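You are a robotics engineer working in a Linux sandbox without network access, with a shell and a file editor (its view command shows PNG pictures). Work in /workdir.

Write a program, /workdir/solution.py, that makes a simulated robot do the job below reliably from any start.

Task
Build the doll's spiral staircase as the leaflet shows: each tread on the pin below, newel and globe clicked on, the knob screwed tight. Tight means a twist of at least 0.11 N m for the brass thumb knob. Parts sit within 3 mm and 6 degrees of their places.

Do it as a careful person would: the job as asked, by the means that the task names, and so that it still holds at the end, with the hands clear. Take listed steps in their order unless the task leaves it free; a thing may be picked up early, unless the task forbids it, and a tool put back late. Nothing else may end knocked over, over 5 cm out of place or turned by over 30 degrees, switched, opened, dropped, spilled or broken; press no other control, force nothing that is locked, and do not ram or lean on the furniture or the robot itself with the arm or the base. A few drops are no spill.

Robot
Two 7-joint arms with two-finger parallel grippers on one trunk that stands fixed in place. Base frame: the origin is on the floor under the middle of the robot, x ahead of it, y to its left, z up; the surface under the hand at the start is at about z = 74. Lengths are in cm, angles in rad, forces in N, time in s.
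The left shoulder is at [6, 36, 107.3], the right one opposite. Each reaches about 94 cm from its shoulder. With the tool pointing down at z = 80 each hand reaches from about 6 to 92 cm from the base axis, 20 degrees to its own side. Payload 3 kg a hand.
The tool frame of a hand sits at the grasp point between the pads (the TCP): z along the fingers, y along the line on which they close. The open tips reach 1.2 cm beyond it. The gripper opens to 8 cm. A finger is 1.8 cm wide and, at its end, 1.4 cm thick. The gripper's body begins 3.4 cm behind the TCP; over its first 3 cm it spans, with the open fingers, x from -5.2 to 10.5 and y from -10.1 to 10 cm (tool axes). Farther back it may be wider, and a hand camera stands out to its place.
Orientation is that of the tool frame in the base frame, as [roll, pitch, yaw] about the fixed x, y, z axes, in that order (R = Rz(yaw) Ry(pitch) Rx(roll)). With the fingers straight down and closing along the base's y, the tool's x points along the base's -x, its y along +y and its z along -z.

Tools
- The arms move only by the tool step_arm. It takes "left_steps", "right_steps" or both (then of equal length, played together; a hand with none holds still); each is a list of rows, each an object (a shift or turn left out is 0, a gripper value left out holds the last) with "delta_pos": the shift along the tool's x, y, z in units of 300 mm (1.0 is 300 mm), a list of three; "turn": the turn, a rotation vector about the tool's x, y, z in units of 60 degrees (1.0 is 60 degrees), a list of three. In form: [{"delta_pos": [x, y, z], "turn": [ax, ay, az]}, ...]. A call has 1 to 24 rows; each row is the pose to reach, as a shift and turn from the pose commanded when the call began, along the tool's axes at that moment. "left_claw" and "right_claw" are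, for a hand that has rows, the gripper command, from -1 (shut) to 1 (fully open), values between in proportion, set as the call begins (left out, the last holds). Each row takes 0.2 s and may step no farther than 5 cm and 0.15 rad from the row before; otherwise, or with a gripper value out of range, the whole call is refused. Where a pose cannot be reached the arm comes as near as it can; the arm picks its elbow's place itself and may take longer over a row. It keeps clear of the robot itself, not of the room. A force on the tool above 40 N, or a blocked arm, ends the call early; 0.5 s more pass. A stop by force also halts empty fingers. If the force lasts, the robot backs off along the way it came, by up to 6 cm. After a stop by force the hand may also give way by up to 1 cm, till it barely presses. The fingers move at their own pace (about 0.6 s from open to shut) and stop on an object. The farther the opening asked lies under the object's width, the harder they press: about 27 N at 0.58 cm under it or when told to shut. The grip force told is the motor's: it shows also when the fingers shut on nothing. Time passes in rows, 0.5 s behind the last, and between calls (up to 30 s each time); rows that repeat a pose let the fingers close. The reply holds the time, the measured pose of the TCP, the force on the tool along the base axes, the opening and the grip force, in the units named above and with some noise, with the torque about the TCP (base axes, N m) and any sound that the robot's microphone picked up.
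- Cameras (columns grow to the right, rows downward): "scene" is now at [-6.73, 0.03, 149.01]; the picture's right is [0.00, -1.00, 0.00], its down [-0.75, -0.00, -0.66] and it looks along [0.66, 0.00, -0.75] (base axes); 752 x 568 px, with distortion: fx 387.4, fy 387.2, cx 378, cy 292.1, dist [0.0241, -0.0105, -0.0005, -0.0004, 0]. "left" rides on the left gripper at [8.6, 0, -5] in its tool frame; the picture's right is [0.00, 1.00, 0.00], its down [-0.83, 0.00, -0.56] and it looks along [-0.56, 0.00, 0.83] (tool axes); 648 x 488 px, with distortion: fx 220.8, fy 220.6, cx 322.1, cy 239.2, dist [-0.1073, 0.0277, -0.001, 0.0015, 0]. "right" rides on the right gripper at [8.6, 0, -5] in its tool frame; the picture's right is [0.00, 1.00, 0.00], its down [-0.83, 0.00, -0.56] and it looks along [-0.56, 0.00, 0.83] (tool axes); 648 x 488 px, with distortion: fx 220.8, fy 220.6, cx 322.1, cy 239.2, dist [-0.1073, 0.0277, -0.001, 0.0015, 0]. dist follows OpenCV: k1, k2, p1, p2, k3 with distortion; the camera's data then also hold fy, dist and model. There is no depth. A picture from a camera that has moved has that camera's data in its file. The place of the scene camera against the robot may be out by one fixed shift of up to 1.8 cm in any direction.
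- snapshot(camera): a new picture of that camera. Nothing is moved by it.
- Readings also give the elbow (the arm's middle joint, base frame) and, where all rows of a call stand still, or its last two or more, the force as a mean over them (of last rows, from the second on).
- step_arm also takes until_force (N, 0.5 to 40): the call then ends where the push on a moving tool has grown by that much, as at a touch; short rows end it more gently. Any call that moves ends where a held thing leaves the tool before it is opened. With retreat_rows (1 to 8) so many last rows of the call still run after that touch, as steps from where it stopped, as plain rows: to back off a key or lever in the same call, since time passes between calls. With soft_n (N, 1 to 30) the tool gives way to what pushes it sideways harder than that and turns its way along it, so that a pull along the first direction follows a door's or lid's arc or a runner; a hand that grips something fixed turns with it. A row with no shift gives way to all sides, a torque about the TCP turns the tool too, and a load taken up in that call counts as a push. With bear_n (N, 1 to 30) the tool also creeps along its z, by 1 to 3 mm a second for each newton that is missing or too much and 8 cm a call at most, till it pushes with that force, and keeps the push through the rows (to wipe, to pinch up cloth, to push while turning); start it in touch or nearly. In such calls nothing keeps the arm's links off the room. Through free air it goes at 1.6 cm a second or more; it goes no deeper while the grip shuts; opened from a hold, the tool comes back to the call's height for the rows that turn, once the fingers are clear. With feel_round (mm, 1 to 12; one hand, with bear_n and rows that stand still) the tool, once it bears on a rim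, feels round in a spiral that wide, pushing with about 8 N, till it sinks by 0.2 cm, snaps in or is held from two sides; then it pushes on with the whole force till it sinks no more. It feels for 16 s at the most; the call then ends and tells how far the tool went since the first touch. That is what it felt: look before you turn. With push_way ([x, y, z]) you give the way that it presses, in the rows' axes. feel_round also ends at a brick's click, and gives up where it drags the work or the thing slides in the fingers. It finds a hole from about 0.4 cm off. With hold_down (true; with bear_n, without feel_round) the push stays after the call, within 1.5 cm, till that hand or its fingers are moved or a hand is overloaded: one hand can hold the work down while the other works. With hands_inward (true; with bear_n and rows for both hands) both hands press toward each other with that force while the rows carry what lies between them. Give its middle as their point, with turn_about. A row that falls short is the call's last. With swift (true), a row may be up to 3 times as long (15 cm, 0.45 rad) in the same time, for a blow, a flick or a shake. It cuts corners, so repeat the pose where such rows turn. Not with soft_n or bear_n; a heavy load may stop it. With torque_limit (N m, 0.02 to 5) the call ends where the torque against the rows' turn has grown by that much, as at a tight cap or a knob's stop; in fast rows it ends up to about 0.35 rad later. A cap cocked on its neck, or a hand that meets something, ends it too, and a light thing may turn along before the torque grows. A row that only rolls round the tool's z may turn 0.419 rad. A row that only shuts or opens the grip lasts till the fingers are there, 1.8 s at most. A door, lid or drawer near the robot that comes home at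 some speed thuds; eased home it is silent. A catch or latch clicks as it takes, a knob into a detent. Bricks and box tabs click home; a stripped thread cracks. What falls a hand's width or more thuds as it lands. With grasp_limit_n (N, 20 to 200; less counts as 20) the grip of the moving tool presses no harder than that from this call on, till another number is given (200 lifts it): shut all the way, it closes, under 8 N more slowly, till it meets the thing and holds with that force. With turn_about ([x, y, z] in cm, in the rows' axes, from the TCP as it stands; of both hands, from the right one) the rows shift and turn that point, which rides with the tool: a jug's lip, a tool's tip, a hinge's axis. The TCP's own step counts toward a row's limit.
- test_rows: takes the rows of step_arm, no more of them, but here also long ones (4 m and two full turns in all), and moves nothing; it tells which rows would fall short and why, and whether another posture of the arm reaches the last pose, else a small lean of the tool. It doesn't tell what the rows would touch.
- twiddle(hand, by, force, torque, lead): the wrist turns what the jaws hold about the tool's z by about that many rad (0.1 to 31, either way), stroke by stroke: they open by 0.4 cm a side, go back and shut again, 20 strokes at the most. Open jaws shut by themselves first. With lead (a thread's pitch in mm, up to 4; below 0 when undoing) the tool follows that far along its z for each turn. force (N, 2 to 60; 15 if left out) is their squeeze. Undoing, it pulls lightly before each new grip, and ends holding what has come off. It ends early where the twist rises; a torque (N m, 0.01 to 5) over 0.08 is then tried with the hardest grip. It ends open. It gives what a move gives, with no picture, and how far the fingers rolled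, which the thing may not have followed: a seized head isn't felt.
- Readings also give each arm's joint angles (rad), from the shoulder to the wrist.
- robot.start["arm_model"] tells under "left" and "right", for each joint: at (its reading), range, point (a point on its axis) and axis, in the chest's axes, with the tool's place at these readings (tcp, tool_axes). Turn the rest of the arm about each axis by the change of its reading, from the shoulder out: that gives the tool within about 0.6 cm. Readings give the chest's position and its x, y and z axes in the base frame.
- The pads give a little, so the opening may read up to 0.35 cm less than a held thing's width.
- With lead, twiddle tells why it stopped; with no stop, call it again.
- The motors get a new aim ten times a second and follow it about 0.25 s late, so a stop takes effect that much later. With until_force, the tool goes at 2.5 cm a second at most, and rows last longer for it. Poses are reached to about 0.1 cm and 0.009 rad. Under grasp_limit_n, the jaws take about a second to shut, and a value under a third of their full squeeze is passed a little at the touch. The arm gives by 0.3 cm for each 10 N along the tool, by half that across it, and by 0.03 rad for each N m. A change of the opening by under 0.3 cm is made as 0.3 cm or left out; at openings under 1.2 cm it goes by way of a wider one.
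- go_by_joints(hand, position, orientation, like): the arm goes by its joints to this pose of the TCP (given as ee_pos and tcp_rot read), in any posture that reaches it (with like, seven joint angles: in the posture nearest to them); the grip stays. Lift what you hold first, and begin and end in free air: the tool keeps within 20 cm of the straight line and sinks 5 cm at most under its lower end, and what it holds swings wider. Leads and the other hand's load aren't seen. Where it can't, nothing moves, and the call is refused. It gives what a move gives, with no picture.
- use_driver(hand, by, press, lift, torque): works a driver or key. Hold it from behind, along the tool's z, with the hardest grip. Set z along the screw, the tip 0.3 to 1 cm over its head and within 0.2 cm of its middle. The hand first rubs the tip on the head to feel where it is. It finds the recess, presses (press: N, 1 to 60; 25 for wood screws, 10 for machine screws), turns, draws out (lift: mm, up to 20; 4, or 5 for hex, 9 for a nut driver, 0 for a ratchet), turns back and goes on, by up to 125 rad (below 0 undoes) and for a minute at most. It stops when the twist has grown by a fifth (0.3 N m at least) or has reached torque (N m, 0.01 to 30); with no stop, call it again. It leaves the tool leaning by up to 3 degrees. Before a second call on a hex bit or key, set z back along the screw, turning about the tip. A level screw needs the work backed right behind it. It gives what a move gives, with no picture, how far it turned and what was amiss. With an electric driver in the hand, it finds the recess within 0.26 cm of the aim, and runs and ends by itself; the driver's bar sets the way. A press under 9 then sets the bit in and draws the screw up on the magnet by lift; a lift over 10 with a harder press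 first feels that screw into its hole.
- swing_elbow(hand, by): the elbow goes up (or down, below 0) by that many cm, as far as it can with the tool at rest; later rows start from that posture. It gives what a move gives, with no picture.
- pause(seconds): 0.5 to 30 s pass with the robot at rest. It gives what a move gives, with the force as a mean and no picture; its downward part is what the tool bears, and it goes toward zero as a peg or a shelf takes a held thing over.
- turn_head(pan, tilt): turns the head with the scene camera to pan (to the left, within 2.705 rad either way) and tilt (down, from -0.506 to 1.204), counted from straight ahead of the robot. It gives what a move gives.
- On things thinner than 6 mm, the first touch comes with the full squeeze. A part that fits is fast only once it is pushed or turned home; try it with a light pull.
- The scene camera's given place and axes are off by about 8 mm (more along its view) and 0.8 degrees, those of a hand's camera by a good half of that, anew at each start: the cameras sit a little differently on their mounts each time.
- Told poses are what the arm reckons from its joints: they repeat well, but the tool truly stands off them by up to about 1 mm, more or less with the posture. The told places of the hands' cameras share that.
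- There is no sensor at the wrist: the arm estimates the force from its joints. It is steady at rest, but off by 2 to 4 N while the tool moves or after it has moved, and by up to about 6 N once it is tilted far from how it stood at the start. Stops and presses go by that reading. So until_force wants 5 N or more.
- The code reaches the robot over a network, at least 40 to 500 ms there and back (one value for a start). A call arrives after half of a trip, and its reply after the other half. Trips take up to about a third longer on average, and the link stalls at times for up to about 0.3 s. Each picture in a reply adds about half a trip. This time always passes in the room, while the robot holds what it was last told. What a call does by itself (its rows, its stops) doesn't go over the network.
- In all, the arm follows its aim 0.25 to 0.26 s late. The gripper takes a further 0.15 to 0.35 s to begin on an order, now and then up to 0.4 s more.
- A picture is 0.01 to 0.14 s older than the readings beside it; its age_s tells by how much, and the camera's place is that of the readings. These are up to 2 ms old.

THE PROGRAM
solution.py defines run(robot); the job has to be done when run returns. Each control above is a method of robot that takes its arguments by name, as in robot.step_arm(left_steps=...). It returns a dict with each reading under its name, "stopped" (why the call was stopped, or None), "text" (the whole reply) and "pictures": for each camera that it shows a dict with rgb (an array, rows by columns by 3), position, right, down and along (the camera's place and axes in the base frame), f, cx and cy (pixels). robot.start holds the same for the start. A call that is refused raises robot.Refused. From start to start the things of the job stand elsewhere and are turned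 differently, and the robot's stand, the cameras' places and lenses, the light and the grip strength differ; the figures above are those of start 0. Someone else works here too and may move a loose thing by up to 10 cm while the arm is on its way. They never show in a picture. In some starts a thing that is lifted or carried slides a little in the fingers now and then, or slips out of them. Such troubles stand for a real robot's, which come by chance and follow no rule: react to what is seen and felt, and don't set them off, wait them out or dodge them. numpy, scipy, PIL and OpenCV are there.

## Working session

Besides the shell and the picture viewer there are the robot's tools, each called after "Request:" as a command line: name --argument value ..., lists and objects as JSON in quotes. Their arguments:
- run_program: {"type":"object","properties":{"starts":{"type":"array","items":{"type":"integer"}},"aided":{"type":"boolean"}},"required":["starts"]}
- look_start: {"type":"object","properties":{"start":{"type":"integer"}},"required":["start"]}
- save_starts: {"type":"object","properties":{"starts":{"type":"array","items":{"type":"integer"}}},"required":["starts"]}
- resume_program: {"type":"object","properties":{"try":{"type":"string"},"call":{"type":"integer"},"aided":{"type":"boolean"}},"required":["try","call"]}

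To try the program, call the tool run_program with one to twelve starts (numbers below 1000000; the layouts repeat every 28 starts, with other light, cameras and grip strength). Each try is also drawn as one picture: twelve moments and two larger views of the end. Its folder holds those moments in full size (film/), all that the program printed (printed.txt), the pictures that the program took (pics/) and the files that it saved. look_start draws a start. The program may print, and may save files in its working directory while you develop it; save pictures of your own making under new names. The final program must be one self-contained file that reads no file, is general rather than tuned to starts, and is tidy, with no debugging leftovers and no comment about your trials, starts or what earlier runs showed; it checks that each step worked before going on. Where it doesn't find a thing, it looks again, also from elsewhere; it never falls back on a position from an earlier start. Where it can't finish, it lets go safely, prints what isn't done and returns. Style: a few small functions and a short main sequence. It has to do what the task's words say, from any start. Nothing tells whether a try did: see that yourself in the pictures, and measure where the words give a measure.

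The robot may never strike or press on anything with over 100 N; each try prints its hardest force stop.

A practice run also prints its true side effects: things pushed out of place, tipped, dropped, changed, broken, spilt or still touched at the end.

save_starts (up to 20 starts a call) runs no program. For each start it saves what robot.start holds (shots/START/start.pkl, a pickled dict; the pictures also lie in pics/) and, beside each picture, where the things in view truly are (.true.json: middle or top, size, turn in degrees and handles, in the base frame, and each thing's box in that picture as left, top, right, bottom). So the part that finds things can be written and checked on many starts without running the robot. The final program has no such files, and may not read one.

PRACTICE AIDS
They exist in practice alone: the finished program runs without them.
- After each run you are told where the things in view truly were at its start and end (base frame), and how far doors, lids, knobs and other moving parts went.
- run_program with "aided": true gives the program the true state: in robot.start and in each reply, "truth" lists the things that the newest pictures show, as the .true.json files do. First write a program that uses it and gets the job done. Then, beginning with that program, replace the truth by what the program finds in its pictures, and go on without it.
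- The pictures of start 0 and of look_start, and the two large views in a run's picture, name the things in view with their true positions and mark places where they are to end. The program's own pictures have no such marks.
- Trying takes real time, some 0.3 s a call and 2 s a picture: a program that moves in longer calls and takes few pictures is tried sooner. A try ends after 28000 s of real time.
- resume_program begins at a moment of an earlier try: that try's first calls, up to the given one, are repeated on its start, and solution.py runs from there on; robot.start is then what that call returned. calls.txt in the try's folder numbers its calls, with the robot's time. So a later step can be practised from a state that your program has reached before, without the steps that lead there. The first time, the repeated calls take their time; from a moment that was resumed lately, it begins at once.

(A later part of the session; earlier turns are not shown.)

```bash
cd /workdir; cat src/p4_models.py src/p5_fit.py
```

```text
# ---------------------------------------------------------------- the parts

# Mean and spread of log(red / green) and log(blue / green) under white light.
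COLOURS = {"wood": ((0.28, -0.53), (0.09, 0.14)), "white": ((0.02, -0.09), (0.08, 0.10)),
           "mahogany": ((0.45, -0.22), (0.18, 0.22)), "clay": ((0.47, -0.36), (0.13, 0.16)),
           "leaf": ((-0.32, -0.50), (0.14, 0.22)), "brass": ((0.27, -1.15), (0.14, 0.40)),
           "yellow": ((0.17, -0.80), (0.09, 0.20)), "shade": ((0.10, -0.20), (0.35, 0.50))}

RISE, STEP_TURN, HOLE_RADIUS, RAIL_RADIUS = 1.5, 30.0, 5.6, 6.94


def lathe(profile, colour, at=(0, 0, 0)):
    """A convex turned piece from its (radius, height) profile."""
    rings = [polar(radius, np.arange(0, 360, 12 if radius > 0.3 else 36), z) for radius, z in profile]
    return np.concatenate(rings) + at, colour


def ball(radius, z, colour, lowest=-80):
    angles = np.radians(np.linspace(lowest, 85, 11))
    return lathe(zip(radius * np.cos(angles), z + radius * np.sin(angles)), colour)


def board(corners, colour="wood"):
    return np.array([(x, y, z) for x, y in corners for z in (0.0, 0.46)]), colour


def rail_height(degrees):
    return 5.75 + RISE * degrees / STEP_TURN


def railing(balusters, joints, height):
    """Balusters and the straight lengths of a handrail, by their angles about the hub."""
    pieces = [lathe([(0.17, 0.46), (0.17, height(a) - 0.15)], "white", polar(RAIL_RADIUS, a)) for a in balusters]
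    for ends in zip(joints, joints[1:]):
        pieces.append((np.array([polar(RAIL_RADIUS + r, a, height(a) + z) for a in ends
                                 for r in (-0.15, 0.15) for z in (-0.18, 0.18)]), "mahogany"))
    return pieces


def hub_and_hole():
    return [lathe([(0.23, 0.46)], "shade", (HOLE_RADIUS, 0, 0)),
            lathe([(0.93, 0), (0.93, RISE)], "white"), lathe([(0.37, RISE)], "shade")]


def thinned(points, spacing):
    return points[np.unique(np.floor(points / spacing), axis=0, return_index=True)[1]]


def filled(corners):
    """Points all over a convex piece."""
    corners = thinned(corners, 0.25)
    shares = np.linspace(0, 1, int(np.ptp(corners, axis=0).max() / 0.4) + 2)[:, None, None, None]
    return thinned(np.r_[corners, (shares * corners + (1 - shares) * corners[:, None]).reshape(-1, 3)], 0.55)


class Model:
    """A part as convex pieces, the lower first, with the origin in the middle of its foot."""

    def __init__(self, name, pieces):
        self.name, self.pieces = name, pieces
        self.points = np.concatenate([corners for corners, _ in pieces])
        self.cloud = np.concatenate([filled(corners) for corners, _ in pieces])
        thick = [piece for piece in pieces if np.ptp(piece[0], axis=0)[:2].min() > 0.95 and piece[1] != "mahogany" or name == "collar" and piece[1] != "shade"]
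        self.bulk = {colour: thinned(np.concatenate([filled(c) for c, k in thick if k == colour]), 0.7) for _, colour in thick}
        self.middle = (self.points.min(0) + self.points.max(0)) / 2
        self.round = np.linalg.norm(self.middle[:2]) < 0.1


BOSS = polar(HOLE_RADIUS, STEP_TURN)
TREAD = Model("tread", [
    board([(0.88, -0.14), (4.9, -0.71), (6.3, -0.68), (6.32, 1.0), (5.75, 2.9), (5.12, 3.84), (0.74, 0.57)]),
    board([(6.0, 0.96), (7.07, 1.08), (6.39, 3.27), (5.4, 2.6)]),
    *hub_and_hole(),
    lathe([(0.29, 0.46), (0.29, 1.25)], "white", BOSS), lathe([(0.29, 1.25), (0.44, RISE)], "white", BOSS),
    lathe([(0.15, RISE), (0.15, 2.2), (0.06, 2.35)], "brass", BOSS),
    *railing((11, 18, 25), (1.3, 15, 28.7), rail_height)])
LANDING = Model("landing", [
    board([(0.88, -0.14), (4.9, -0.71), (6.3, -0.68), (6.32, 1.0), (5.75, 2.9), (2.55, 6.03), (0.36, 0.86)]),
    board([(6.0, 0.96), (7.07, 1.08), (6.65, 2.6), (5.15, 4.95), (3.82, 6.04), (3.3, 5.0)]),
    *hub_and_hole(),
    *railing(range(11, 54, 7), (1.3, 15, 30, 45, 58.7), lambda a: rail_height(min(a, 30)))])
NEWEL = Model("newel", [
    lathe([(0.7, 0), (0.72, 1.25), (0.55, 1.65)], "white"),
    lathe([(0.49, 1.65), (0.61, 3.0), (0.61, 4.6), (0.42, 5.6)], "white"),
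    lathe([(0.42, 5.6), (0.66, 5.9), (0.68, 6.3)], "white"),
    lathe([(0.22, 6.3), (0.22, 6.8), (0.13, 7.0)], "brass")])
GLOBE = Model("globe", [ball(0.9, 1.0, "yellow")])
TOPIARY = Model("topiary", [
    lathe([(0.97, 0), (1.19, 1.7), (1.17, 2.0)], "clay"), ball(1.18, 3.96, "leaf")])
COLLAR = Model("collar", [
    lathe([(0.86, 0), (0.88, 0.25), (0.64, 1.0)], "mahogany"),
    lathe([(0.64, 1.0), (0.88, 1.85), (0.88, 2.0)], "mahogany"), lathe([(0.38, 2.0)], "shade")])
KNOB = Model("knob", [
    lathe([(1.15, 0), (1.23, 1.3), (0.88, 1.68), (0.24, 2.1)], "brass"), lathe([(0.2, 2.1), (0.15, 2.6)], "brass")])

# The base, in the frame of the floor's middle.
ROD_FOOT, NEWEL_FOOT, RING_FOOT = (0.8, 0, 0), (-7.72, 2.6, 0), (7.0, 7.8, 0)
ROD_LENGTH, PIN_LENGTH = 22.25, 0.9
ROD = Model("rod", [lathe([(0.35, 0), (0.35, ROD_LENGTH)], "brass")])
ROD_TIP = Model("rod tip", [lathe([(0.35, -6), (0.35, -0.95)], "brass"), lathe([(0.26, -0.95), (0.26, 0)], "brass")])
PIN = Model("pin", [lathe([(0.24, 0), (0.24, 0.77), (0.1, 0.92)], "brass")])
RING = Model("ring", [lathe([(1.48, 0), (1.48, 0.37)], "brass")])
# The dark pads of the fully open gripper, in the tool's frame.
PADS = Model("pads", [(np.array(list(itertools.product((-0.86, 0.86), sides, (-0.635, 0.855)))), "shade")
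                      for sides in ((-4.91, -4.01), (4.01, 4.91))])


# ---------------------------------------------------------------- fitting a model to pictures

FIXED, WIDE, GOOD_FIT = 1e-4, (8, 6, 4, 3, 2, 2), 0.26


def likeness(rgb, colour):
    """How much white-balanced pixels look like a colour, from 0 to 1."""
    mean, spread = COLOURS[colour]
    logs = np.log(rgb + 3)
    red, blue = logs[..., 0] - logs[..., 1], logs[..., 2] - logs[..., 1]
    return np.exp(-0.5 * (((red - mean[0]) / spread[0]) ** 2 + ((blue - mean[1]) / spread[1]) ** 2))


def finger_boxes(opening):
    """Middle and half size, in the tool's frame, of each finger's tip and root."""
    return [box for side in (-1, 1) for box in (((0, side * (opening / 2 + 0.7), 0.1), (0.95, 0.7, 1.1)),
                                                ((0, side * (opening / 2 + 1.8), -2.3), (1.05, 1.2, 1.3)))]


def in_sight(view, points):
    """Which points lie in the picture and are not hidden by the hand that took it."""
    seen = view.inside(view.project(points), 4)
    to_tool = inverse(view.tool)
    eye = carry(to_tool, view.eye)
    slope = 1 / (carry(to_tool, points) - eye + 1e-9)
    fingers = [] if view.opening is None else finger_boxes(view.opening)
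    for middle, half in fingers + [((0, 0, -13.4), (2.0, 30, 10))]:
        faces = [(np.array(middle) + sign * (np.array(half) + 0.12) - eye) * slope for sign in (-1, 1)]
        enters, leaves = np.minimum(*faces).max(-1), np.maximum(*faces).min(-1)
        seen &= (enters > leaves) | (enters > 1) | (leaves < 0)
    return seen


def outline(view, model, at):
    """Points on the model's visible colour edges, their outward directions and their colours."""
    zoom, spacing = 3, 1.5
    pixels = [view.project(carry(at, corners)) for corners, _ in model.pieces]
    low = np.concatenate(pixels).min(0) - 3
    size = np.minimum(np.concatenate(pixels).max(0) + 3 - low, 500)
    canvas = np.zeros(np.ceil(size[::-1] * zoom).astype(int), np.uint8)
    points, normals, inks = [], [], []
    order = range(len(pixels)) if carry(inverse(at), view.eye)[2] > 0 else reversed(range(len(pixels)))
    for index in order:
        (corners, colour), flat = model.pieces[index], pixels[index]
        ink = list(COLOURS).index(colour) + 1
        hull = cv2.convexHull(np.float32(flat), returnPoints=False)[:, 0]
        cv2.fillConvexPoly(canvas, np.int32((flat[hull] - low) * zoom * 8), ink, shift=3)
        following = np.roll(hull, -1)
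        sides = flat[following] - flat[hull]
        ends = np.cumsum(np.linalg.norm(sides, axis=1))
        along = np.arange(0.5, min(ends[-1], 1500), spacing)
        side = np.searchsorted(ends, along)
        back = ((ends[side] - along) / np.linalg.norm(sides[side], axis=1))[:, None]
        points.append(corners[following[side]] * (1 - back) + corners[hull[side]] * back)
        normals.append(unit(sides[side] @ [[0, -1], [1, 0]]))
        inks.append(np.full(len(side), ink))
    points, normals, inks = (np.concatenate(a) for a in (points, normals, inks))
    spots = view.project(carry(at, points))

    def ink_at(offset):
        cols, rows = np.rint((spots + offset * normals - low) * zoom).astype(int).T
        return canvas[np.clip(rows, 0, len(canvas) - 1), np.clip(cols, 0, canvas.shape[1] - 1)]

    keep = (ink_at(-0.7) == inks) & (ink_at(0.7) != inks) & (ink_at(1.6) != inks)
    keep &= in_sight(view, carry(at, points))
    return points[keep], normals[keep], inks[keep] - 1


def edges(view, spots, normals, colours, reach):
    """How far out from each spot the edge of its colour lies, in pixels, and how clear it is."""
    offsets = np.arange(-reach - 2, reach + 2.1, 0.5)
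    strips = sample(view.smooth, spots[:, None] + offsets[:, None] * normals[:, None])
    tones = strips @ np.float32([[0.25, 0.7, 0.4], [0.25, 0, -0.8], [0.25, -0.7, 0.4]])
    change = np.gradient(tones, 0.5, axis=1)
    slope = np.linalg.norm(change, axis=2) / (0.5 * tones[..., 0] + 25)
    fits, polarity = np.zeros(slope.shape), np.ones(slope.shape)
    for index in np.unique(colours):
        name, rows = list(COLOURS)[index], colours == index
        fits[rows] = likeness(strips[rows], name)
        if name in ("shade", "mahogany"):
            polarity[rows] = np.where(change[rows, :, 0] > 0, 1, 0.0 if name == "shade" else 0.5)
    middle = slope[:, 4:-4]
    within = np.maximum(fits[:, 2:-6], fits[:, 1:-7])
    score = (middle >= slope[:, 3:-5]) * (middle > slope[:, 5:-3]) * np.tanh(middle / 0.15) * polarity[:, 4:-4]
    score = score * (0.1 + 0.9 * within) * (1 - 0.6 * fits[:, 7:-1] * (colours != list(COLOURS).index("shade"))[:, None])
    best = (score * np.exp(-0.5 * (offsets[4:-4] / reach) ** 2)).argmax(1)
    rows = np.arange(len(spots))
    before, peak, after = (slope[rows, best + 4 + k] for k in (-1, 0, 1))
    fine = np.clip(0.25 * (after - before) / np.maximum(2 * peak - before - after, 1e-6), -0.25, 0.25)
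    return offsets[best + 4] + fine, score[rows, best]


def nudged(at, model, change):
    """A pose shifted and turned about the model's middle."""
    middle = carry(at, model.middle)
    axes = turn(change[3:]) @ at[:3, :3]
    return pose(middle + change[:3] - axes @ model.middle, axes)


def fit(views, model, guess, slack=(1.0, 0.3), reaches=(5, 4, 3, 2, 2)):
    """The pose near a guess at which a model's outline suits the views, and how well (0 to 1).

    `slack` is how far the guess may be off, in cm and rad: one value each, or three.
    """
    stiffness = np.diag(np.concatenate([np.broadcast_to(s, 3) for s in slack]) ** -2.0)
    at, quality = guess, 0.0
    for reach in reaches:
        effects, gaps, weights = [], [], []
        for view in views:
            points, normals, colours = outline(view, model, at)
            if len(points) < 8:
                continue
            spots = view.project(carry(at, points))
            gap, weight = edges(view, spots, normals, colours, reach)
            shifted = [view.project(carry(nudged(at, model, 1e-3 * way), points)) for way in np.eye(6)]
            effects.append(np.sum((shifted - spots) * normals, 2).T * 1e3)
            gaps.append(gap)
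            weights.append(weight)
        if not gaps:
            return guess, 0.0
        effect, gap, weight = (np.concatenate(a) for a in (effects, gaps, weights))
        drift = np.r_[carry(at, model.middle) - carry(guess, model.middle), turn_vector(at[:3, :3] @ guess[:3, :3].T)]
        change = np.zeros(6)
        for tolerance in np.geomspace(0.7 * reach, 0.3 * reach, 5):
            trust = weight / (1 + ((gap - effect @ change) / tolerance) ** 2) ** 2 / reach
            change = np.linalg.solve(effect.T * trust @ effect + stiffness, effect.T * trust @ gap - stiffness @ drift)
        at = nudged(at, model, change)
        quality = np.mean(weight / (1 + (gap - effect @ change) ** 4))
    return at, quality
```

```bash
cd /workdir; cat src/p6_arm.py src/p7_room.py
```

```text
# ---------------------------------------------------------------- arms

DOWN = about("x", 180)[:3, :3]
EASY_POSTURE = np.array([0.0, 0.2, 0.0, 1.9, 0.0, 1.0, 0.0])


def swing_and_twist(axes):
    """Splits a tool's attitude into a lean from straight down and a turn about the vertical."""
    hinge = np.cross(-UP, axes[:, 2])
    swing = unit(hinge) * np.arctan2(np.linalg.norm(hinge), -axes[2, 2])
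    return swing, heading(turn(-swing) @ axes)


def eased(length):
    """Shares of a move that is `length` full-speed rows long, with a soft start and stop."""
    count = int(np.ceil(1.6 * length)) + 1
    return (1 - np.cos(np.linspace(0, np.pi, count + 1)[1:])) / 2


def line(start, goal, shares):
    spin = turn_vector(start[:3, :3].T @ goal[:3, :3])
    return [pose(start[:3, 3] + s * (goal[:3, 3] - start[:3, 3]), start[:3, :3] @ turn(s * spin))
            for s in shares]


def rows_from(start, path):
    steps = [inverse(start) @ goal for goal in path]
    return [{"delta_pos": (step[:3, 3] / 30).tolist(),
             "turn": (turn_vector(step[:3, :3]) / (np.pi / 3)).tolist()} for step in steps]


class Arm:
    """One arm: its readings, its kinematics, its moves and its camera."""

    def __init__(self, robot, hand):
        self.robot, self.hand = robot, hand
        self.mount, self.cast = np.zeros(6), np.ones(3)
        self.side = 1 if hand == "left" else -1
        model = robot.start["arm_model"][hand]
        chest = pose(robot.start["chest position"], np.transpose(robot.start["chest axes"]))
        self.rest, self.limits = np.array(model["at"]), np.array(model["range"])
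        self.pivots = carry(chest, model["point"])
        self.hinges = unit(np.array(model["axis"]) @ chest[:3, :3].T)
        self.rest_tool = chest @ pose(model["tcp"], np.transpose(model["tool_axes"]))
        self.read(robot.start)

    def read(self, reply):
        angles = reply[self.hand + "_tcp_rot"]
        self.aim = self.pose = pose(reply[self.hand + "_ee_pos"], Rotation.from_euler("xyz", angles).as_matrix())
        self.joints = np.array(reply[self.hand + "_joint angles"])
        self.force = np.array(reply[self.hand + "_force"])
        self.opening = reply[self.hand + "_grip_width"]
        return reply

    def forward(self, joints):
        """Tool poses, and the places and axes of the joints, for rows of joint angles."""
        frame = np.tile(np.eye(4), (len(joints), 1, 1))
        pivots, hinges = [], []
        for pivot, hinge, angle in zip(self.pivots, self.hinges, (joints - self.rest).T):
            pivots.append(frame[:, :3, :3] @ pivot + frame[:, :3, 3])
            hinges.append(frame[:, :3, :3] @ hinge)
            step = np.tile(np.eye(4), (len(joints), 1, 1))
            step[:, :3, :3] = turn(angle[:, None] * hinge)
            step[:, :3, 3] = pivot - step[:, :3, :3] @ pivot
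            frame = frame @ step
        return frame @ self.rest_tool, np.stack(pivots, 1), np.stack(hinges, 1)

    def postures(self, goals):
        """Elbow-up joint angles for tool poses, points along the forearm, and the reach to spare in cm."""
        goals = np.reshape(goals, (-1, 4, 4))
        joints = np.tile(EASY_POSTURE, (len(goals), 1))
        towards = goals[:, :3, 3] - 20 * goals[:, :3, 2] - self.pivots[0]
        joints[:, 0] = joints[:, 2] = np.arctan2(towards[:, 1], towards[:, 0]) * self.hinges[0, 2] / 2
        for _ in range(25):
            tools, pivots, hinges = self.forward(joints)
            error = np.c_[goals[:, :3, 3] - tools[:, :3, 3], 30 * np.cross(tools[:, :3, 2], goals[:, :3, 2])]
            pointing = hinges - (hinges @ tools[:, :3, 2:3]) * tools[:, None, :3, 2]
            effect = np.concatenate([np.cross(hinges, tools[:, None, :3, 3] - pivots), 30 * pointing], 2)
            effect = effect[:, :6]
            push = np.linalg.solve(effect.transpose(0, 2, 1) @ effect + 4 * np.eye(6), error[..., None])
            step = (effect @ push)[..., 0]
            joints[:, :6] += step / np.maximum(1, 2 * np.abs(step).max(1, keepdims=True))
            joints = np.clip(joints, *self.limits.T)
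            joints[:, 3] = np.maximum(joints[:, 3], 0.5)
        tools, pivots, hinges = self.forward(joints)
        roll = np.arctan2(np.sum(np.cross(tools[:, :3, 0], goals[:, :3, 0]) * hinges[:, 6], 1),
                          np.sum(tools[:, :3, 0] * goals[:, :3, 0], 1))
        middle = self.limits[6].mean()
        joints[:, 6] = middle + np.radians(wrap(np.degrees(roll - middle)))
        stretch = np.linalg.norm(self.pivots[3] - self.pivots[0]) + np.linalg.norm(self.pivots[4] - self.pivots[3])
        spare = stretch - np.linalg.norm(pivots[:, 4] - pivots[:, 0], axis=1) - np.linalg.norm(error, axis=1)
        to_limit = np.minimum(joints - self.limits[:, 0], self.limits[:, 1] - joints).min(1)
        forearm = np.linspace(pivots[:, 3], pivots[:, 4], 9, axis=1)
        side_plate = forearm[:, 4:] - self.side * hinges[:, 5:6] * np.linspace(3, 7.5, 5)[:, None]
        links = np.concatenate([forearm, side_plate], 1)
        return joints, links, np.minimum(spare, 15 * (to_limit - 0.1))

    def sweep(self, start, goal, count=None):
        """A straight path on which the wrist rolls the way that its joint allows."""
        (swing, twist), (end_swing, end_twist) = swing_and_twist(start[:3, :3]), swing_and_twist(goal[:3, :3])
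        joints = self.postures([start, goal])[0]
        roll = self.side * np.degrees(np.diff(joints[:, 6] - joints[:, 0])[0])
        roll += wrap(end_twist - twist - roll)
        angle = abs(np.radians(roll)) + np.linalg.norm(end_swing - swing)
        shares = np.linspace(0, 1, count + 1)[1:] if count else eased(max(apart(start, goal)[0] / 4.8, angle / 0.145))
        return [pose(start[:3, 3] + s * (goal[:3, 3] - start[:3, 3]),
                     turn(swing + s * (end_swing - swing)) @ about("z", twist + s * roll)[:3, :3] @ DOWN)
                for s in shares]

    def follow(self, path, opening=None, **options):
        """Runs through a path; the last reply tells if it was stopped."""
        if opening is not None:
            options[self.hand + "_claw"] = float(np.clip(opening / 4 - 1, -1, 1))
        for first in range(0, len(path), 24):
            chunk = path[first:first + 24]
            reply = self.read(self.robot.step_arm(**{self.hand + "_steps": rows_from(self.aim, chunk)}, **options))
            distance, angle = apart(self.pose, chunk[-1])
            if reply["stopped"] or distance > 1.0:
                break
            if distance < 0.15 and angle < 0.8:
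                self.aim = line(chunk[-1], self.pose, [0.25])[0]
        return reply

    def run(self, path):
        """Runs through a path in free air; it must get to the end."""
        stopped = self.follow(path)["stopped"]
        distance, angle = apart(self.pose, path[-1])
        if stopped or distance > 0.5 or angle > 3:
            raise Trouble(f"the {self.hand} arm fell short on its way ({stopped or 'out of reach'})")

    def glide(self, goal, pace=4.5, **options):
        """Moves straight, by at most `pace` cm a row."""
        distance, angle = apart(self.pose, goal)
        return self.follow(line(self.aim, goal, eased(max(distance / pace, angle / 8))) + [goal], **options)

    def grip(self, opening):
        return self.follow([self.aim], opening)

    def view(self):
        reply = self.robot.snapshot(camera=self.hand)
        view = View(reply["pictures"][self.hand], self.hand, self.pose, self.opening)
        return view.correct(self.mount).balance(self.cast)




# ---------------------------------------------------------------- room to move

TABLE_Z, MAT_HEIGHT = 74.0, 0.9
MAT = np.array([(-21.2, -38.8), (10.1, 38.8)])
# Middle and half size, in the tool's frame, of the gripper's body, its camera and the wrist.
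BODY = [((0, 0, -7.2), (2.0, 10.2, 3.8)), ((0, 0, -9.5), (3.2, 10.2, 1.5)), ((-4.0, 0, -6.6), (1.3, 1.6, 1.8)),
        ((6.4, 0, -6.8), (4.4, 2.0, 2.2)), ((0, 0, -20), (4.6, 4.6, 9)), ((0, -6.5, -14), (3.5, 3.2, 3))]
LINK_RADIUS = 6.0


class Thing:
    """A part, and where it is thought to be."""

    def __init__(self, model, at, placed=False):
        self.model, self.pose, self.placed = model, at, placed

    @property
    def cloud(self):
        return carry(self.pose, self.model.cloud)

    @property
    def middle(self):
        return carry(self.pose, self.model.middle)


def box_corners(boxes):
    signs = np.array(list(itertools.product((-1, 1), repeat=3)))
    return np.concatenate([np.array(middle) + signs * half for middle, half in boxes])


def box_gaps(tools, boxes, points):
    """For each tool pose, the least distance between boxes that ride on it and some points."""
    middles, halves = np.float32(boxes).transpose(1, 0, 2)
    gaps = []
    for at in tools:
        local = np.float32((points - at[:3, 3]) @ at[:3, :3])
        local = local[(np.abs(local[:, :2]).max(1) < 14) & (local[:, 2] < 5), None]
        outside = np.maximum(np.abs(local - middles) - halves, 0)
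        gaps.append(np.sqrt(np.einsum("ijk,ijk->ij", outside, outside).min(initial=9)))
    return np.array(gaps)


def ride(tools, points):
    """Points of the tool's frame, for each of several tool poses."""
    return points @ tools[:, :3, :3].transpose(0, 2, 1) + tools[:, None, :3, 3]


class Room:
    """The robot, the base of the staircase and the parts around it."""

    def __init__(self, robot):
        self.robot = robot
        self.arms = [Arm(robot, hand) for hand in HANDS]
        self.arms[0].other, self.arms[1].other = self.arms[::-1]
        self.floor, self.things = None, []

    def on_floor(self, point):
        return self.floor @ shift(*point)

    def level(self, points):
        """The height of the table, the mat or the floor under some points."""
        flat = carry(inverse(self.floor), points)[..., :2]
        on_mat = np.all((flat > MAT[0]) & (flat < MAT[1]), -1)
        below = np.where(chequer(flat) != 0, 0, FLOOR_HEIGHT - MAT_HEIGHT * on_mat)
        return self.floor[2, 3] - below

    def wall_gaps(self, points):
        """How far points are from the leaflet behind the floor, the back shelf and the side wall."""
        x, y, z = np.moveaxis(carry(inverse(self.floor), points), -1, 0)
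        leaflet = np.maximum.reduce([(12.5 + 0.42 * z - x) * 0.92, np.abs(y) - 26, z - 27.5])
        return np.minimum.reduce([leaflet, 32 - x, y + 68])

    def lacks(self, model):
        return KIT[model] - sum(thing.model is model for thing in self.things)

    def fixtures(self):
        """Points on the rod, the ring and the floor's rim."""
        along = np.linspace(-4, 4, 25)
        rim = np.array([point for a in along for b in (-4, 4) for point in ((a, b, 0), (b, a, 0))]) * [*SQUARE, 0]
        return carry(self.floor, np.concatenate([rim, ROD.cloud + ROD_FOOT, RING.cloud + RING_FOOT]))

    def obstacles(self, arm, skip):
        """Points on the base, the other hand and all parts but one."""
        clouds = [self.fixtures(), carry(arm.other.pose, box_corners(BODY))]
        return np.concatenate(clouds + [thing.cloud for thing in self.things if thing is not skip])

    def margins(self, arm, tools, opening, thing=None, held=None):
        """The gap round the arm and its reach to spare at tool poses; `thing` may be `held`."""
        tools, fingers = np.array(tools), finger_boxes(opening)
        points = self.obstacles(arm, thing)
        _, links, spare = arm.postures(tools)
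        tips, body = ride(tools, box_corners(fingers)), ride(tools, box_corners(BODY))
        tree = cKDTree(points)
        gaps = [box_gaps(tools, BODY + fingers, points),
                8 * (tips[..., 2] - self.level(tips) - 0.05).min(1), (body[..., 2] - self.level(body)).min(1),
                self.wall_gaps(np.concatenate([tips, body], 1)).min(1),
                np.minimum(self.wall_gaps(links), tree.query(links, distance_upper_bound=12)[0]).min(1) - LINK_RADIUS]
        if held is not None:
            load = ride(tools @ held, thing.model.cloud)
            gaps += [self.wall_gaps(load).min(1), tree.query(load, distance_upper_bound=4)[0].min(1)]
        elif thing is not None:
            gaps.append(3 * box_gaps(tools, BODY + fingers, thing.cloud))
        return np.minimum.reduce(gaps), spare

    def detours(self, arm, goal, lowest):
        """Ways up, across and down to a goal, the low and direct ones first."""
        start, home = arm.pose, arm.pivots[0] + [40, 0, 0]
        for height in np.arange(max(min(start[2, 3], goal[2, 3]), lowest), TABLE_Z + 46, 4):
            for pull in (0, 0.2, 0.6):
                tops = [moved(end, pull * (home - end[:3, 3]) * [1, 1, 0] + max(height - end[2, 3], 0) * UP)
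                        for end in (start, goal)]
                yield [start, *tops, goal]

    def route(self, arm, goal, thing=None, held=None):
        """A path to a goal that is clear of everything, if there is one."""
        hanging = 3.0 if held is None else 1 - carry(goal @ held, thing.model.cloud)[:, 2].min() + goal[2, 3]
        end_gaps = self.margins(arm, [arm.pose, goal], arm.opening, thing, held)[0]
        needed = [min(2.0, 0.7 * gap, gap - 0.1) for gap in (end_gaps[0], 9, end_gaps[1])]
        direct = [[arm.pose, arm.pose, goal, goal]] if apart(arm.pose, goal)[0] < 25 else []
        for corners in itertools.chain(direct, self.detours(arm, goal, TABLE_Z + 10 + hanging)):
            legs = [(a, b, gap) for a, b, gap in zip(corners, corners[1:], needed) if max(apart(a, b)) > 0.01]
            if all(self.is_clear(arm, *leg, thing, held) for leg in legs):
                return [step for a, b, _ in legs for step in arm.sweep(a, b)] + [goal]
        return None

    def travel(self, arm, goal, thing=None, held=None):
        path = self.route(arm, goal, thing, held)
        if not path:
            raise Trouble(f"no clear way for the {arm.hand} arm")
        arm.run(path)

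    def is_clear(self, arm, start, end, gap, thing, held):
        distance, angle = apart(start, end)
        path = arm.sweep(start, end, int(distance / 2.5 + angle / 12) + 2)
        gaps, spare = self.margins(arm, path, arm.opening, thing, held)
        return gaps.min() >= gap and spare.min() > 0

    def park(self, arm):
        """Takes a hand out of the way, to its own side."""
        middle = self.floor[1, 3]
        goal = tool((38, middle + 44 * arm.side, TABLE_Z + 32), 180)
        if apart(arm.pose, goal)[0] > 1:
            self.travel(arm, goal)
```

```bash
cd /workdir; cat src/p7s_search.py src/p8_plan.py src/p9_hands.py
```

```text
# ---------------------------------------------------------------- finding the loose parts

CELL, LAYER, LAYERS, BORDER = 0.3, 0.5, 14, 22
SEARCHED = ((-26, 22), (-54, 54))
LEVEL = ((0.4, 0.4, 0.05), (FIXED, FIXED, 0.15))
KIT = {LANDING: 1, TREAD: 11, TOPIARY: 1, NEWEL: 1, KNOB: 1, GLOBE: 1, COLLAR: 1}
LEANS = {TOPIARY: (0, 90), NEWEL: (0, 90), KNOB: (0, 40, 90, 135), GLOBE: (0,), COLLAR: (0, 45, 90)}


def attitudes(model):
    """The ways in which a part can rest, with its middle over the origin."""
    if model.round:
        rests = [about("y", angle) for angle in LEANS[model]]
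    else:
        hull, downs = ConvexHull(model.points).equations, [-UP]
        depths = -(hull[:, :3] @ model.cloud.mean(0) + hull[:, 3])
        for normal, depth in zip(hull[:, :3], depths):
            if depth <= depths[hull[:, :3] @ normal > 0.95].min() and max(downs @ normal) < 0.95:
                downs.append(normal)
        rests = [pose(axes=Rotation.align_vectors([-UP], [down])[0].as_matrix()) for down in downs]
    for rest in rests:
        rest = moved(rest, -np.r_[carry(rest, model.middle)[:2], carry(rest, model.points)[:, 2].min()])
        for angle in range(0, 360, 15 if not model.round else 30 if lean(rest) > 1 else 360):
            yield about("z", angle) @ rest


def colour_volume(room, views):
    """Layers of cells over the ground, and for each colour how much each cell looks like it."""
    x, y = np.meshgrid(*(np.arange(*span, CELL) for span in SEARCHED), indexing="ij")
    ground = carry(room.floor, np.stack([x, y, 0 * x], -1))
    ground[..., 2] = room.level(ground)
    cells = np.concatenate([ground + (layer + 0.5) * LAYER * UP for layer in range(LAYERS)])
    sums, total = dict.fromkeys(COLOURS, 0.0), 1e-5
    for view in views:
        rows, cols = view.rgb.shape[:2]
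        coarse = np.mgrid[4:cols:8, 4:rows:8].T
        clear = in_sight(view, view.eye + 30 * view.rays(coarse)).reshape(coarse.shape[:2])
        clear = cv2.resize(cv2.erode(np.float32(clear), None), (cols, rows))
        pixels = view.project(cells)
        weight = sample(clear, pixels) / np.float32(np.sum((cells - view.eye) ** 2, -1))
        total = total + weight
        sums = {colour: sums[colour] + weight * sample(likeness(view.smooth, colour), pixels) for colour in COLOURS}
    shape = (LAYERS, *x.shape)
    return cells.reshape(*shape, 3), {colour: (sums[colour] / total).reshape(shape) for colour in COLOURS}


def resemblance(volume, model, attitude):
    """For each ground cell, how much more of the part's colours show within it than around it."""
    scores, shares = [], []
    for colour, inner in model.bulk.items():
        inner = carry(attitude, inner)
        around = (inner[:, None] + polar(0.9, np.arange(0, 360, 45))).reshape(-1, 3)
        around = thinned(around[cKDTree(inner[:, :2]).query(around[:, :2])[0] > 0.75], 0.9)
        rows, cols = np.array(volume[colour].shape[1:]) - 2 * BORDER
        means = []
        for points in (inner, around):
            layers = np.clip(points[:, 2] // LAYER, 0, LAYERS - 1).astype(int)
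            corners = np.clip(np.rint(points[:, :2] / CELL).astype(int) + BORDER, 0, 2 * BORDER)
            means.append(sum(volume[colour][layer, row:row + rows, col:col + cols]
                             for layer, (row, col) in zip(layers, corners)) / len(points))
        scores.append(means[0] - means[1])
        shares.append(len(inner))
    return np.average(scores, 0, shares)


def grounded(room, model, at):
    """A pose set down on the ground and, where it overhangs a step, also tipped over that."""
    cloud = carry(at, model.cloud)
    foot = cloud[cloud[:, 2] < cloud[:, 2].min() + 0.3]
    centre, levels = foot.mean(0), room.level(foot)
    slope = np.linalg.lstsq((foot - centre)[:, :2], levels - levels.mean(), rcond=0.1)[0]
    for tip in [np.zeros(3), np.cross([*slope, 0], UP)][:1 + (np.ptp(levels) > 0)]:
        tipped = pose(centre, turn(tip)) @ pose(-centre) @ at
        cloud = carry(tipped, model.cloud)
        yield moved(tipped, (room.level(cloud) - cloud[:, 2]).max() * UP)


def candidates(room, ground, volume, model, rests):
    """Likely spots for a part, the likeliest first, each with its score and some rough poses."""
    scores = np.float32([resemblance(volume, model, rest) for rest in rests])
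    best = scores.max(0) * (room.wall_gaps(ground) > 0)
    leans = np.round([lean(rest) for rest in rests])
    while best.max() > 0.1:
        near = np.linalg.norm(ground - ground[np.unravel_index(best.argmax(), best.shape)], axis=2) < 2.6
        local = scores[:, near]
        ranked = np.argsort(-local.max(1))[:len(rests) if model.round else 16]
        chosen = [k for angle in np.unique(leans) for k in ranked[leans[ranked] == angle][:4]]
        rough = [pose(ground[near][local[k].argmax()], room.floor[:3, :3]) @ rests[k] for k in chosen]
        yield best.max(), [at for guess in rough for at in grounded(room, model, guess)]
        best[near] = 0


def best_fit(room, views, model, guesses):
    """The best outline fit from several rough poses; a part that stands flat is set level."""
    middle = carry(guesses[0], model.middle[None])
    views = [view for view in views if in_sight(view, middle)[0]]
    views.sort(key=lambda view: np.linalg.norm(view.eye - middle))
    rough = max((fit(views[:4], model, guess, (0.8, 0.3), WIDE[1:5]) for guess in guesses), key=lambda found: found[1])
    at, quality = fit(views[:7], model, rough[0], (0.8, 0.3), WIDE[2:])
    flat, *overhanging = grounded(room, model, pose(at[:3, 3]) @ about("z", heading(at)))
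    if lean(at) < (5 if overhanging else 20) and apart(at, flat)[0] < 0.6:
        return fit(views[:7], model, flat, LEVEL, WIDE[2:])
    return at, quality


def find_parts(room, views):
    """Adds to the room's things the parts of the kit that it lacks, as far as the views show them."""
    cells, colours = colour_volume(room, views)
    for fallen in (False, True):
        known = np.concatenate([room.fixtures()] + [thing.cloud for thing in room.things])
        free = cKDTree(known).query(cells, distance_upper_bound=1.2)[0] > 1.2
        volume = {colour: np.pad(values * free, [(0, 0)] + [(BORDER, BORDER)] * 2, "edge") for colour, values in colours.items()}
        offers = []
        for model in KIT:
            rests = [rest for rest in attitudes(model) if fallen or model.round or lean(rest) < 1]
            spots = candidates(room, cells[0] - LAYER / 2 * UP, volume, model, rests)
            for score, guesses in itertools.islice(spots, room.lacks(model) and room.lacks(model) + 3):
                at, quality = best_fit(room, views, model, guesses)
                offers += [(quality + score / 2, Thing(model, at))] * int(quality > GOOD_FIT)
        for _, thing in sorted(offers, key=lambda offer: -offer[0]):
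            shared = [np.mean(cKDTree(other.cloud).query(thing.cloud)[0] < 0.6) for other in room.things]
            if room.lacks(thing.model) and max(shared, default=0) < 0.2:
                room.things.append(thing)


# Where the hand cameras look from, in the floor's frame and mirrored for the right hand: x, y, z, facing, tilt.
LOOKOUTS = [(-25, 38, 24, 180, 0), (-12, 38, 24, 180, 0), (-2, 32, 24, 180, 0), (-12, 19, 24, 180, 0),
            (-25, 19, 24, 180, 0), (-28, 2, 22, 180, 0), (-18, 4, 21, 170, 0), (-18, 0, 34, 180, 25),
            (-6, 18, 34, 110, 30), (-2, 21, 21, 95, 5)]
MORE_LOOKOUTS = [(-30, 48, 22, 170, 10), (-16, 50, 22, 170, 10), (-3, 46, 22, 170, 0), (2, 36, 22, 110, 15),
                 (-14, 30, 22, 150, 25), (-22, 26, 20, 120, 25), (-24, 8, 19, 180, 20), (-8, 10, 34, 180, 15)]
CAMERA = np.array([8.6, 0, -5])


def survey(room, lookouts):
    """Pictures from those lookouts that each hand can reach."""
    views = []
    for arm in room.arms:
        room.park(arm.other)
        arm.grip(8)
        for x, y, z, facing, tilt in lookouts:
            goal = room.floor @ tool((x, arm.side * y, z), arm.side * facing, tilt) @ shift(*-CAMERA)
            route = np.min(room.margins(arm, [goal], 8)) > 2.5 and room.route(arm, goal)
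            if route:
                arm.run(route)
                views.append(arm.view())
    return views


def take_stock(room, views=None):
    """Finds all the loose parts anew."""
    views = views or survey(room, LOOKOUTS)
    for more in ([], MORE_LOOKOUTS):
        views += survey(room, more) if more else []
        room.things = [thing for thing in room.things if thing.placed]
        find_parts(room, views)
        if not any(map(room.lacks, KIT)):
            break


def find_floor(room):
    """Draws the hands back and finds the floor roughly, turning the head if need be."""
    for arm in room.arms:
        arm.glide(moved(arm.pose, max(TABLE_Z + 33 - arm.pose[2, 3], 0) * UP))
        arm.run(arm.sweep(arm.pose, tool((38, 42 * arm.side, TABLE_Z + 33), 180)))
    for pan in (0.0, 0.5, -0.5):
        room.robot.turn_head(pan=pan, tilt=0.85)
        score, floor = spot_floor(View(room.robot.snapshot(camera="scene")["pictures"]["scene"]), TABLE_Z)
        if score > 0.3:
            return floor
    raise Trouble("the chequered floor is not in sight")


def get_bearings(room):
    """Finds the floor, calibrates the hand cameras on it and finds the parts."""
    room.floor = find_floor(room)
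    views = survey(room, LOOKOUTS)
    room.floor, mounts = calibrate(views, TABLE_Z)
    for arm in room.arms:
        own = [view for view in views if view.hand == arm.hand]
        arm.mount, arm.cast = mounts[arm.hand], colour_cast(own, room.floor)
        for view in own:
            view.balance(arm.cast)
    take_stock(room, views)




# ---------------------------------------------------------------- choosing a grasp

LOOK_HEIGHT = 7.0


class Grasp:
    """Where the tool sits on a part, how wide the part is there, and how unwelcome that hold is."""

    def __init__(self, kind, site, tilt, back, width, cost):
        self.pose = site @ tool((0, 0, 0), 0, tilt) @ shift(z=-back)
        self.kind, self.tilt, self.width, self.cost = kind, tilt, width, cost
        self.opening = width + 1.7


def rail_grasps(degrees):
    site = about("z", degrees) @ shift(RAIL_RADIUS - 0.05, 0, rail_height(min(degrees, 30)) - 0.1)
    return [Grasp("rail", site @ about("z", facing), tilt, 0.0, 0.36, abs(tilt - 35) / 150)
            for facing in (-90, 90) for tilt in (-55, -45, -30, -15, 0, 15, 30, 45, 55, 65)]


def hub_grasps(degrees):
    return [Grasp("hub", about("z", degrees + facing) @ shift(z=1.0), tilt, 0.65, 1.84, 0.8)
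            for facing in (0, 180) for tilt in range(-60, 61, 20)]


def waist_grasps(height, width, backs):
    return [Grasp("waist", shift(z=height), tilt, back, width, abs(tilt) / 50 + back / 2)
            for tilt in range(-90, 91, 15) for back in backs]


GRASPS = {TREAD: rail_grasps(22.5) + hub_grasps(15),
          LANDING: rail_grasps(22.5) + rail_grasps(37.5) + hub_grasps(30),
          TOPIARY: waist_grasps(2.9, 2.36, (0, 0.7)), NEWEL: waist_grasps(4.1, 1.22, (0, 0.8)),
          GLOBE: waist_grasps(0.9, 1.74, (0.5, 0.8)), COLLAR: waist_grasps(1.0, 1.76, (0.4, 0.55, 0.8)),
          KNOB: waist_grasps(0.85, 2.42, (0.55, 0.8))}


def way_out(at):
    """The direction between up and back in which open fingers slide off a part."""
    return unit(UP - at[2, 1] * at[:3, 1] - 0.5 * at[:3, 2])


def ease(room, arm, thing, grasp, at, rise=0.0):
    """How roomy a grasp is on a part at a pose, and that pose, turned as suits best if the part is round.

    The hand must also be free while it lifts the part by `rise`.
    """
    options = at @ np.array([about("z", angle) for angle in range(0, 360, 15 if thing.model.round else 360)])
    tools = options @ grasp.pose
    others = copy.copy(room)
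    others.things = [other for other in room.things if other is not thing]
    stages = [moved(t, height * way_out(t)) for height in (0, 3, LOOK_HEIGHT) for t in tools]
    stages += [moved(t, height * UP) for height in np.arange(rise, 2, -4) for t in tools]
    margins = others.margins(arm, stages, grasp.opening, Thing(thing.model, at))
    gap, spare = np.reshape(margins, (2, -1, len(options))).min(1)
    score = np.minimum(gap, 1.5) + np.minimum(spare, 6) / 6 + 0.05 * np.minimum(gap, 3) + 0.01 * np.minimum(spare, 15)
    score[(gap < 0.35) | (spare < 0.5)] = -np.inf
    return score.max(), options[score.argmax()]


class Plan:
    """One arm taking one part from its start to a target."""

    def __init__(self, score, arm, thing, grasp, start, target):
        self.score, self.arm, self.thing, self.grasp = score, arm, thing, grasp
        self.start, self.target = start, target


class Place:
    """Where a part is to go, the pin, ring or rod that guides it there, and the grasps that suit."""

    def __init__(self, room, model, at, guide=None, allowed=lambda grasp: True):
        self.room, self.model, self.pose, self.guide = room, model, at, guide
        self.grasps = sorted(filter(allowed, GRASPS[model]), key=lambda grasp: grasp.cost)
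        self.rise = carry(guide.pose, guide.model.points)[:, 2].max() - at[2, 3] if guide else 0.0
        self.known = {}

    def plan(self, things):
        """The roomiest way to bring one of some like parts here, if there is any."""
        best = None
        for grasp, arm in itertools.product(self.grasps, self.room.arms):
            if best and best.score > 2.5 - grasp.cost:
                break
            if (grasp, arm) not in self.known:
                self.known[grasp, arm] = ease(self.room, arm, things[0], grasp, self.pose, self.rise + 1)
            at_target, target = self.known[grasp, arm]
            for thing in things if np.isfinite(at_target) else []:
                at_start, start = ease(self.room, arm, thing, grasp, thing.pose)
                score = 0.8 * min(at_start, at_target) + 0.1 * (at_start + at_target) - grasp.cost
                if score > (best.score if best else -np.inf):
                    best = Plan(score, arm, thing, grasp, start, target)
        return best


def free_spots(room):
    """Places on the mat for a part's middle, well apart, the emptiest first."""
    spots = carry(room.floor, [(x, y, MAT_HEIGHT - FLOOR_HEIGHT) for x in (-15.5, -11, -6, 0) for y in range(-30, 31, 3)
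                               if x < -15 or abs(y) > 17])
    taken = np.concatenate([carry(room.on_floor(ROD_FOOT), ROD.cloud)] + [thing.cloud for thing in room.things])
    space = cKDTree(taken[:, :2]).query(spots[:, :2])[0]
    chosen = []
    for index in np.argsort(-np.minimum(space, 13) + 0.03 * np.abs(spots[:, 1] - room.floor[1, 3])):
        if space[index] > 5.5 and all(np.linalg.norm(spots[index] - spot) > 10 for spot in chosen):
            chosen.append(spots[index])
    return chosen


def plan_stopover(room, things, place):
    """A way to stand one of some like parts on the mat so that it can go on from there to its place."""
    model, onward = place.model, []
    for spot in free_spots(room)[:4]:
        for angle in range(0, 360, 360 if model.round else 45):
            at = pose(spot) @ about("z", angle) @ shift(*-model.middle[:2])
            plan = place.plan([Thing(model, at)])
            onward += [plan] if plan else []
    best = None
    for plan in sorted(onward, key=lambda plan: -plan.score)[:8]:
        first = Place(room, model, plan.thing.pose).plan(things)
        if first:
            first.score = min(first.score + 0.5, plan.score)
            best = first if best is None or first.score > best.score else best
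        if best and best.score >= plan.score:
            break
    return best


# ---------------------------------------------------------------- handling a part

def places(room):
    """The leaflet's steps, in its order."""
    ring, pin, rod = (room.on_floor(foot) for foot in (RING_FOOT, NEWEL_FOOT, ROD_FOOT))
    tip = Thing(ROD_TIP, rod @ shift(z=ROD_LENGTH))
    yield Place(room, TOPIARY, ring, Thing(RING, ring), lambda grasp: abs(grasp.tilt) <= 45)
    yield Place(room, NEWEL, pin, Thing(PIN, pin), lambda grasp: abs(grasp.tilt) <= 30)
    yield Place(room, GLOBE, pin @ shift(z=6.3), Thing(NEWEL, pin), lambda grasp: abs(grasp.tilt) <= 30)
    for step, model in enumerate([TREAD] * 11 + [LANDING]):
        seat = rod @ shift(z=RISE * step) @ about("z", 180 + STEP_TURN * step)
        yield Place(room, model, seat, tip, lambda grasp: grasp.kind == "rail")
    yield Place(room, COLLAR, rod @ shift(z=12 * RISE), tip)
    yield Place(room, KNOB, rod @ shift(z=12 * RISE + 2), tip, lambda grasp: grasp.tilt == 0)


def refit(views, thing):
    """Updates the pose of a part at rest; it must still be about where it was."""
    level = thing.model.round and lean(thing.pose) < 1
    at, quality = fit(views, thing.model, thing.pose, ((0.4, 0.4, 0.1), FIXED if level else (0.04, 0.04, 0.15)))
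    if quality < GOOD_FIT:
        raise Trouble(f"the {thing.model.name} is no longer where it was")
    change, thing.pose = at @ inverse(thing.pose), at
    return change


def take(room, plan):
    """Picks a part up and gives its pose in the tool's frame."""
    arm, thing, start, views = plan.arm, plan.thing, plan.start, []
    room.park(arm.other)
    arm.grip(plan.grasp.opening)
    for height in (LOOK_HEIGHT, 3.0):
        goal = start @ plan.grasp.pose
        room.travel(arm, moved(goal, height * way_out(goal)))
        views.append(arm.view())
        start = refit(views, thing) @ start
    if arm.glide(start @ plan.grasp.pose, 0.6, until_force=9)["stopped"]:
        raise Trouble(f"the fingers met something on the way to the {thing.model.name}")
    held = inverse(arm.pose) @ start
    arm.grip(0)
    arm.glide(moved(arm.pose, 3 * UP), 1.0)
    return held


def measure_hold(views, thing, held):
    """The pose of the held part in the tool's frame, as the pictures show it."""
    held, quality = fit([view.from_tool() for view in views], thing.model, held, (0.5, 0.15), WIDE)
    if quality < GOOD_FIT:
        raise Trouble(f"the {thing.model.name} is not in the fingers as it was")
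    return held


def look_at_guide(room, arm, thing, held, place, target):
    """Pictures of the guide from either side, with the held part close beside it."""
    views = []
    for side in (-1, 1):
        offsets = ([polar(3, side * angle, place.rise + 0.8) for angle in (90, 45, 135)] if thing.model.round else
                   [polar(3.7, 22 + side * angle, place.rise - 1.5) for angle in (54, 90, 120)])
        stands = [target @ shift(*offset) @ inverse(held) for offset in offsets]
        gaps, spare = room.margins(arm, stands, arm.opening, thing, held)
        for stand in list(itertools.compress(stands, (gaps > 0.5) & (spare > 0.5)))[:1]:
            room.travel(arm, stand, thing, held)
            views.append(arm.view())
    return views
```

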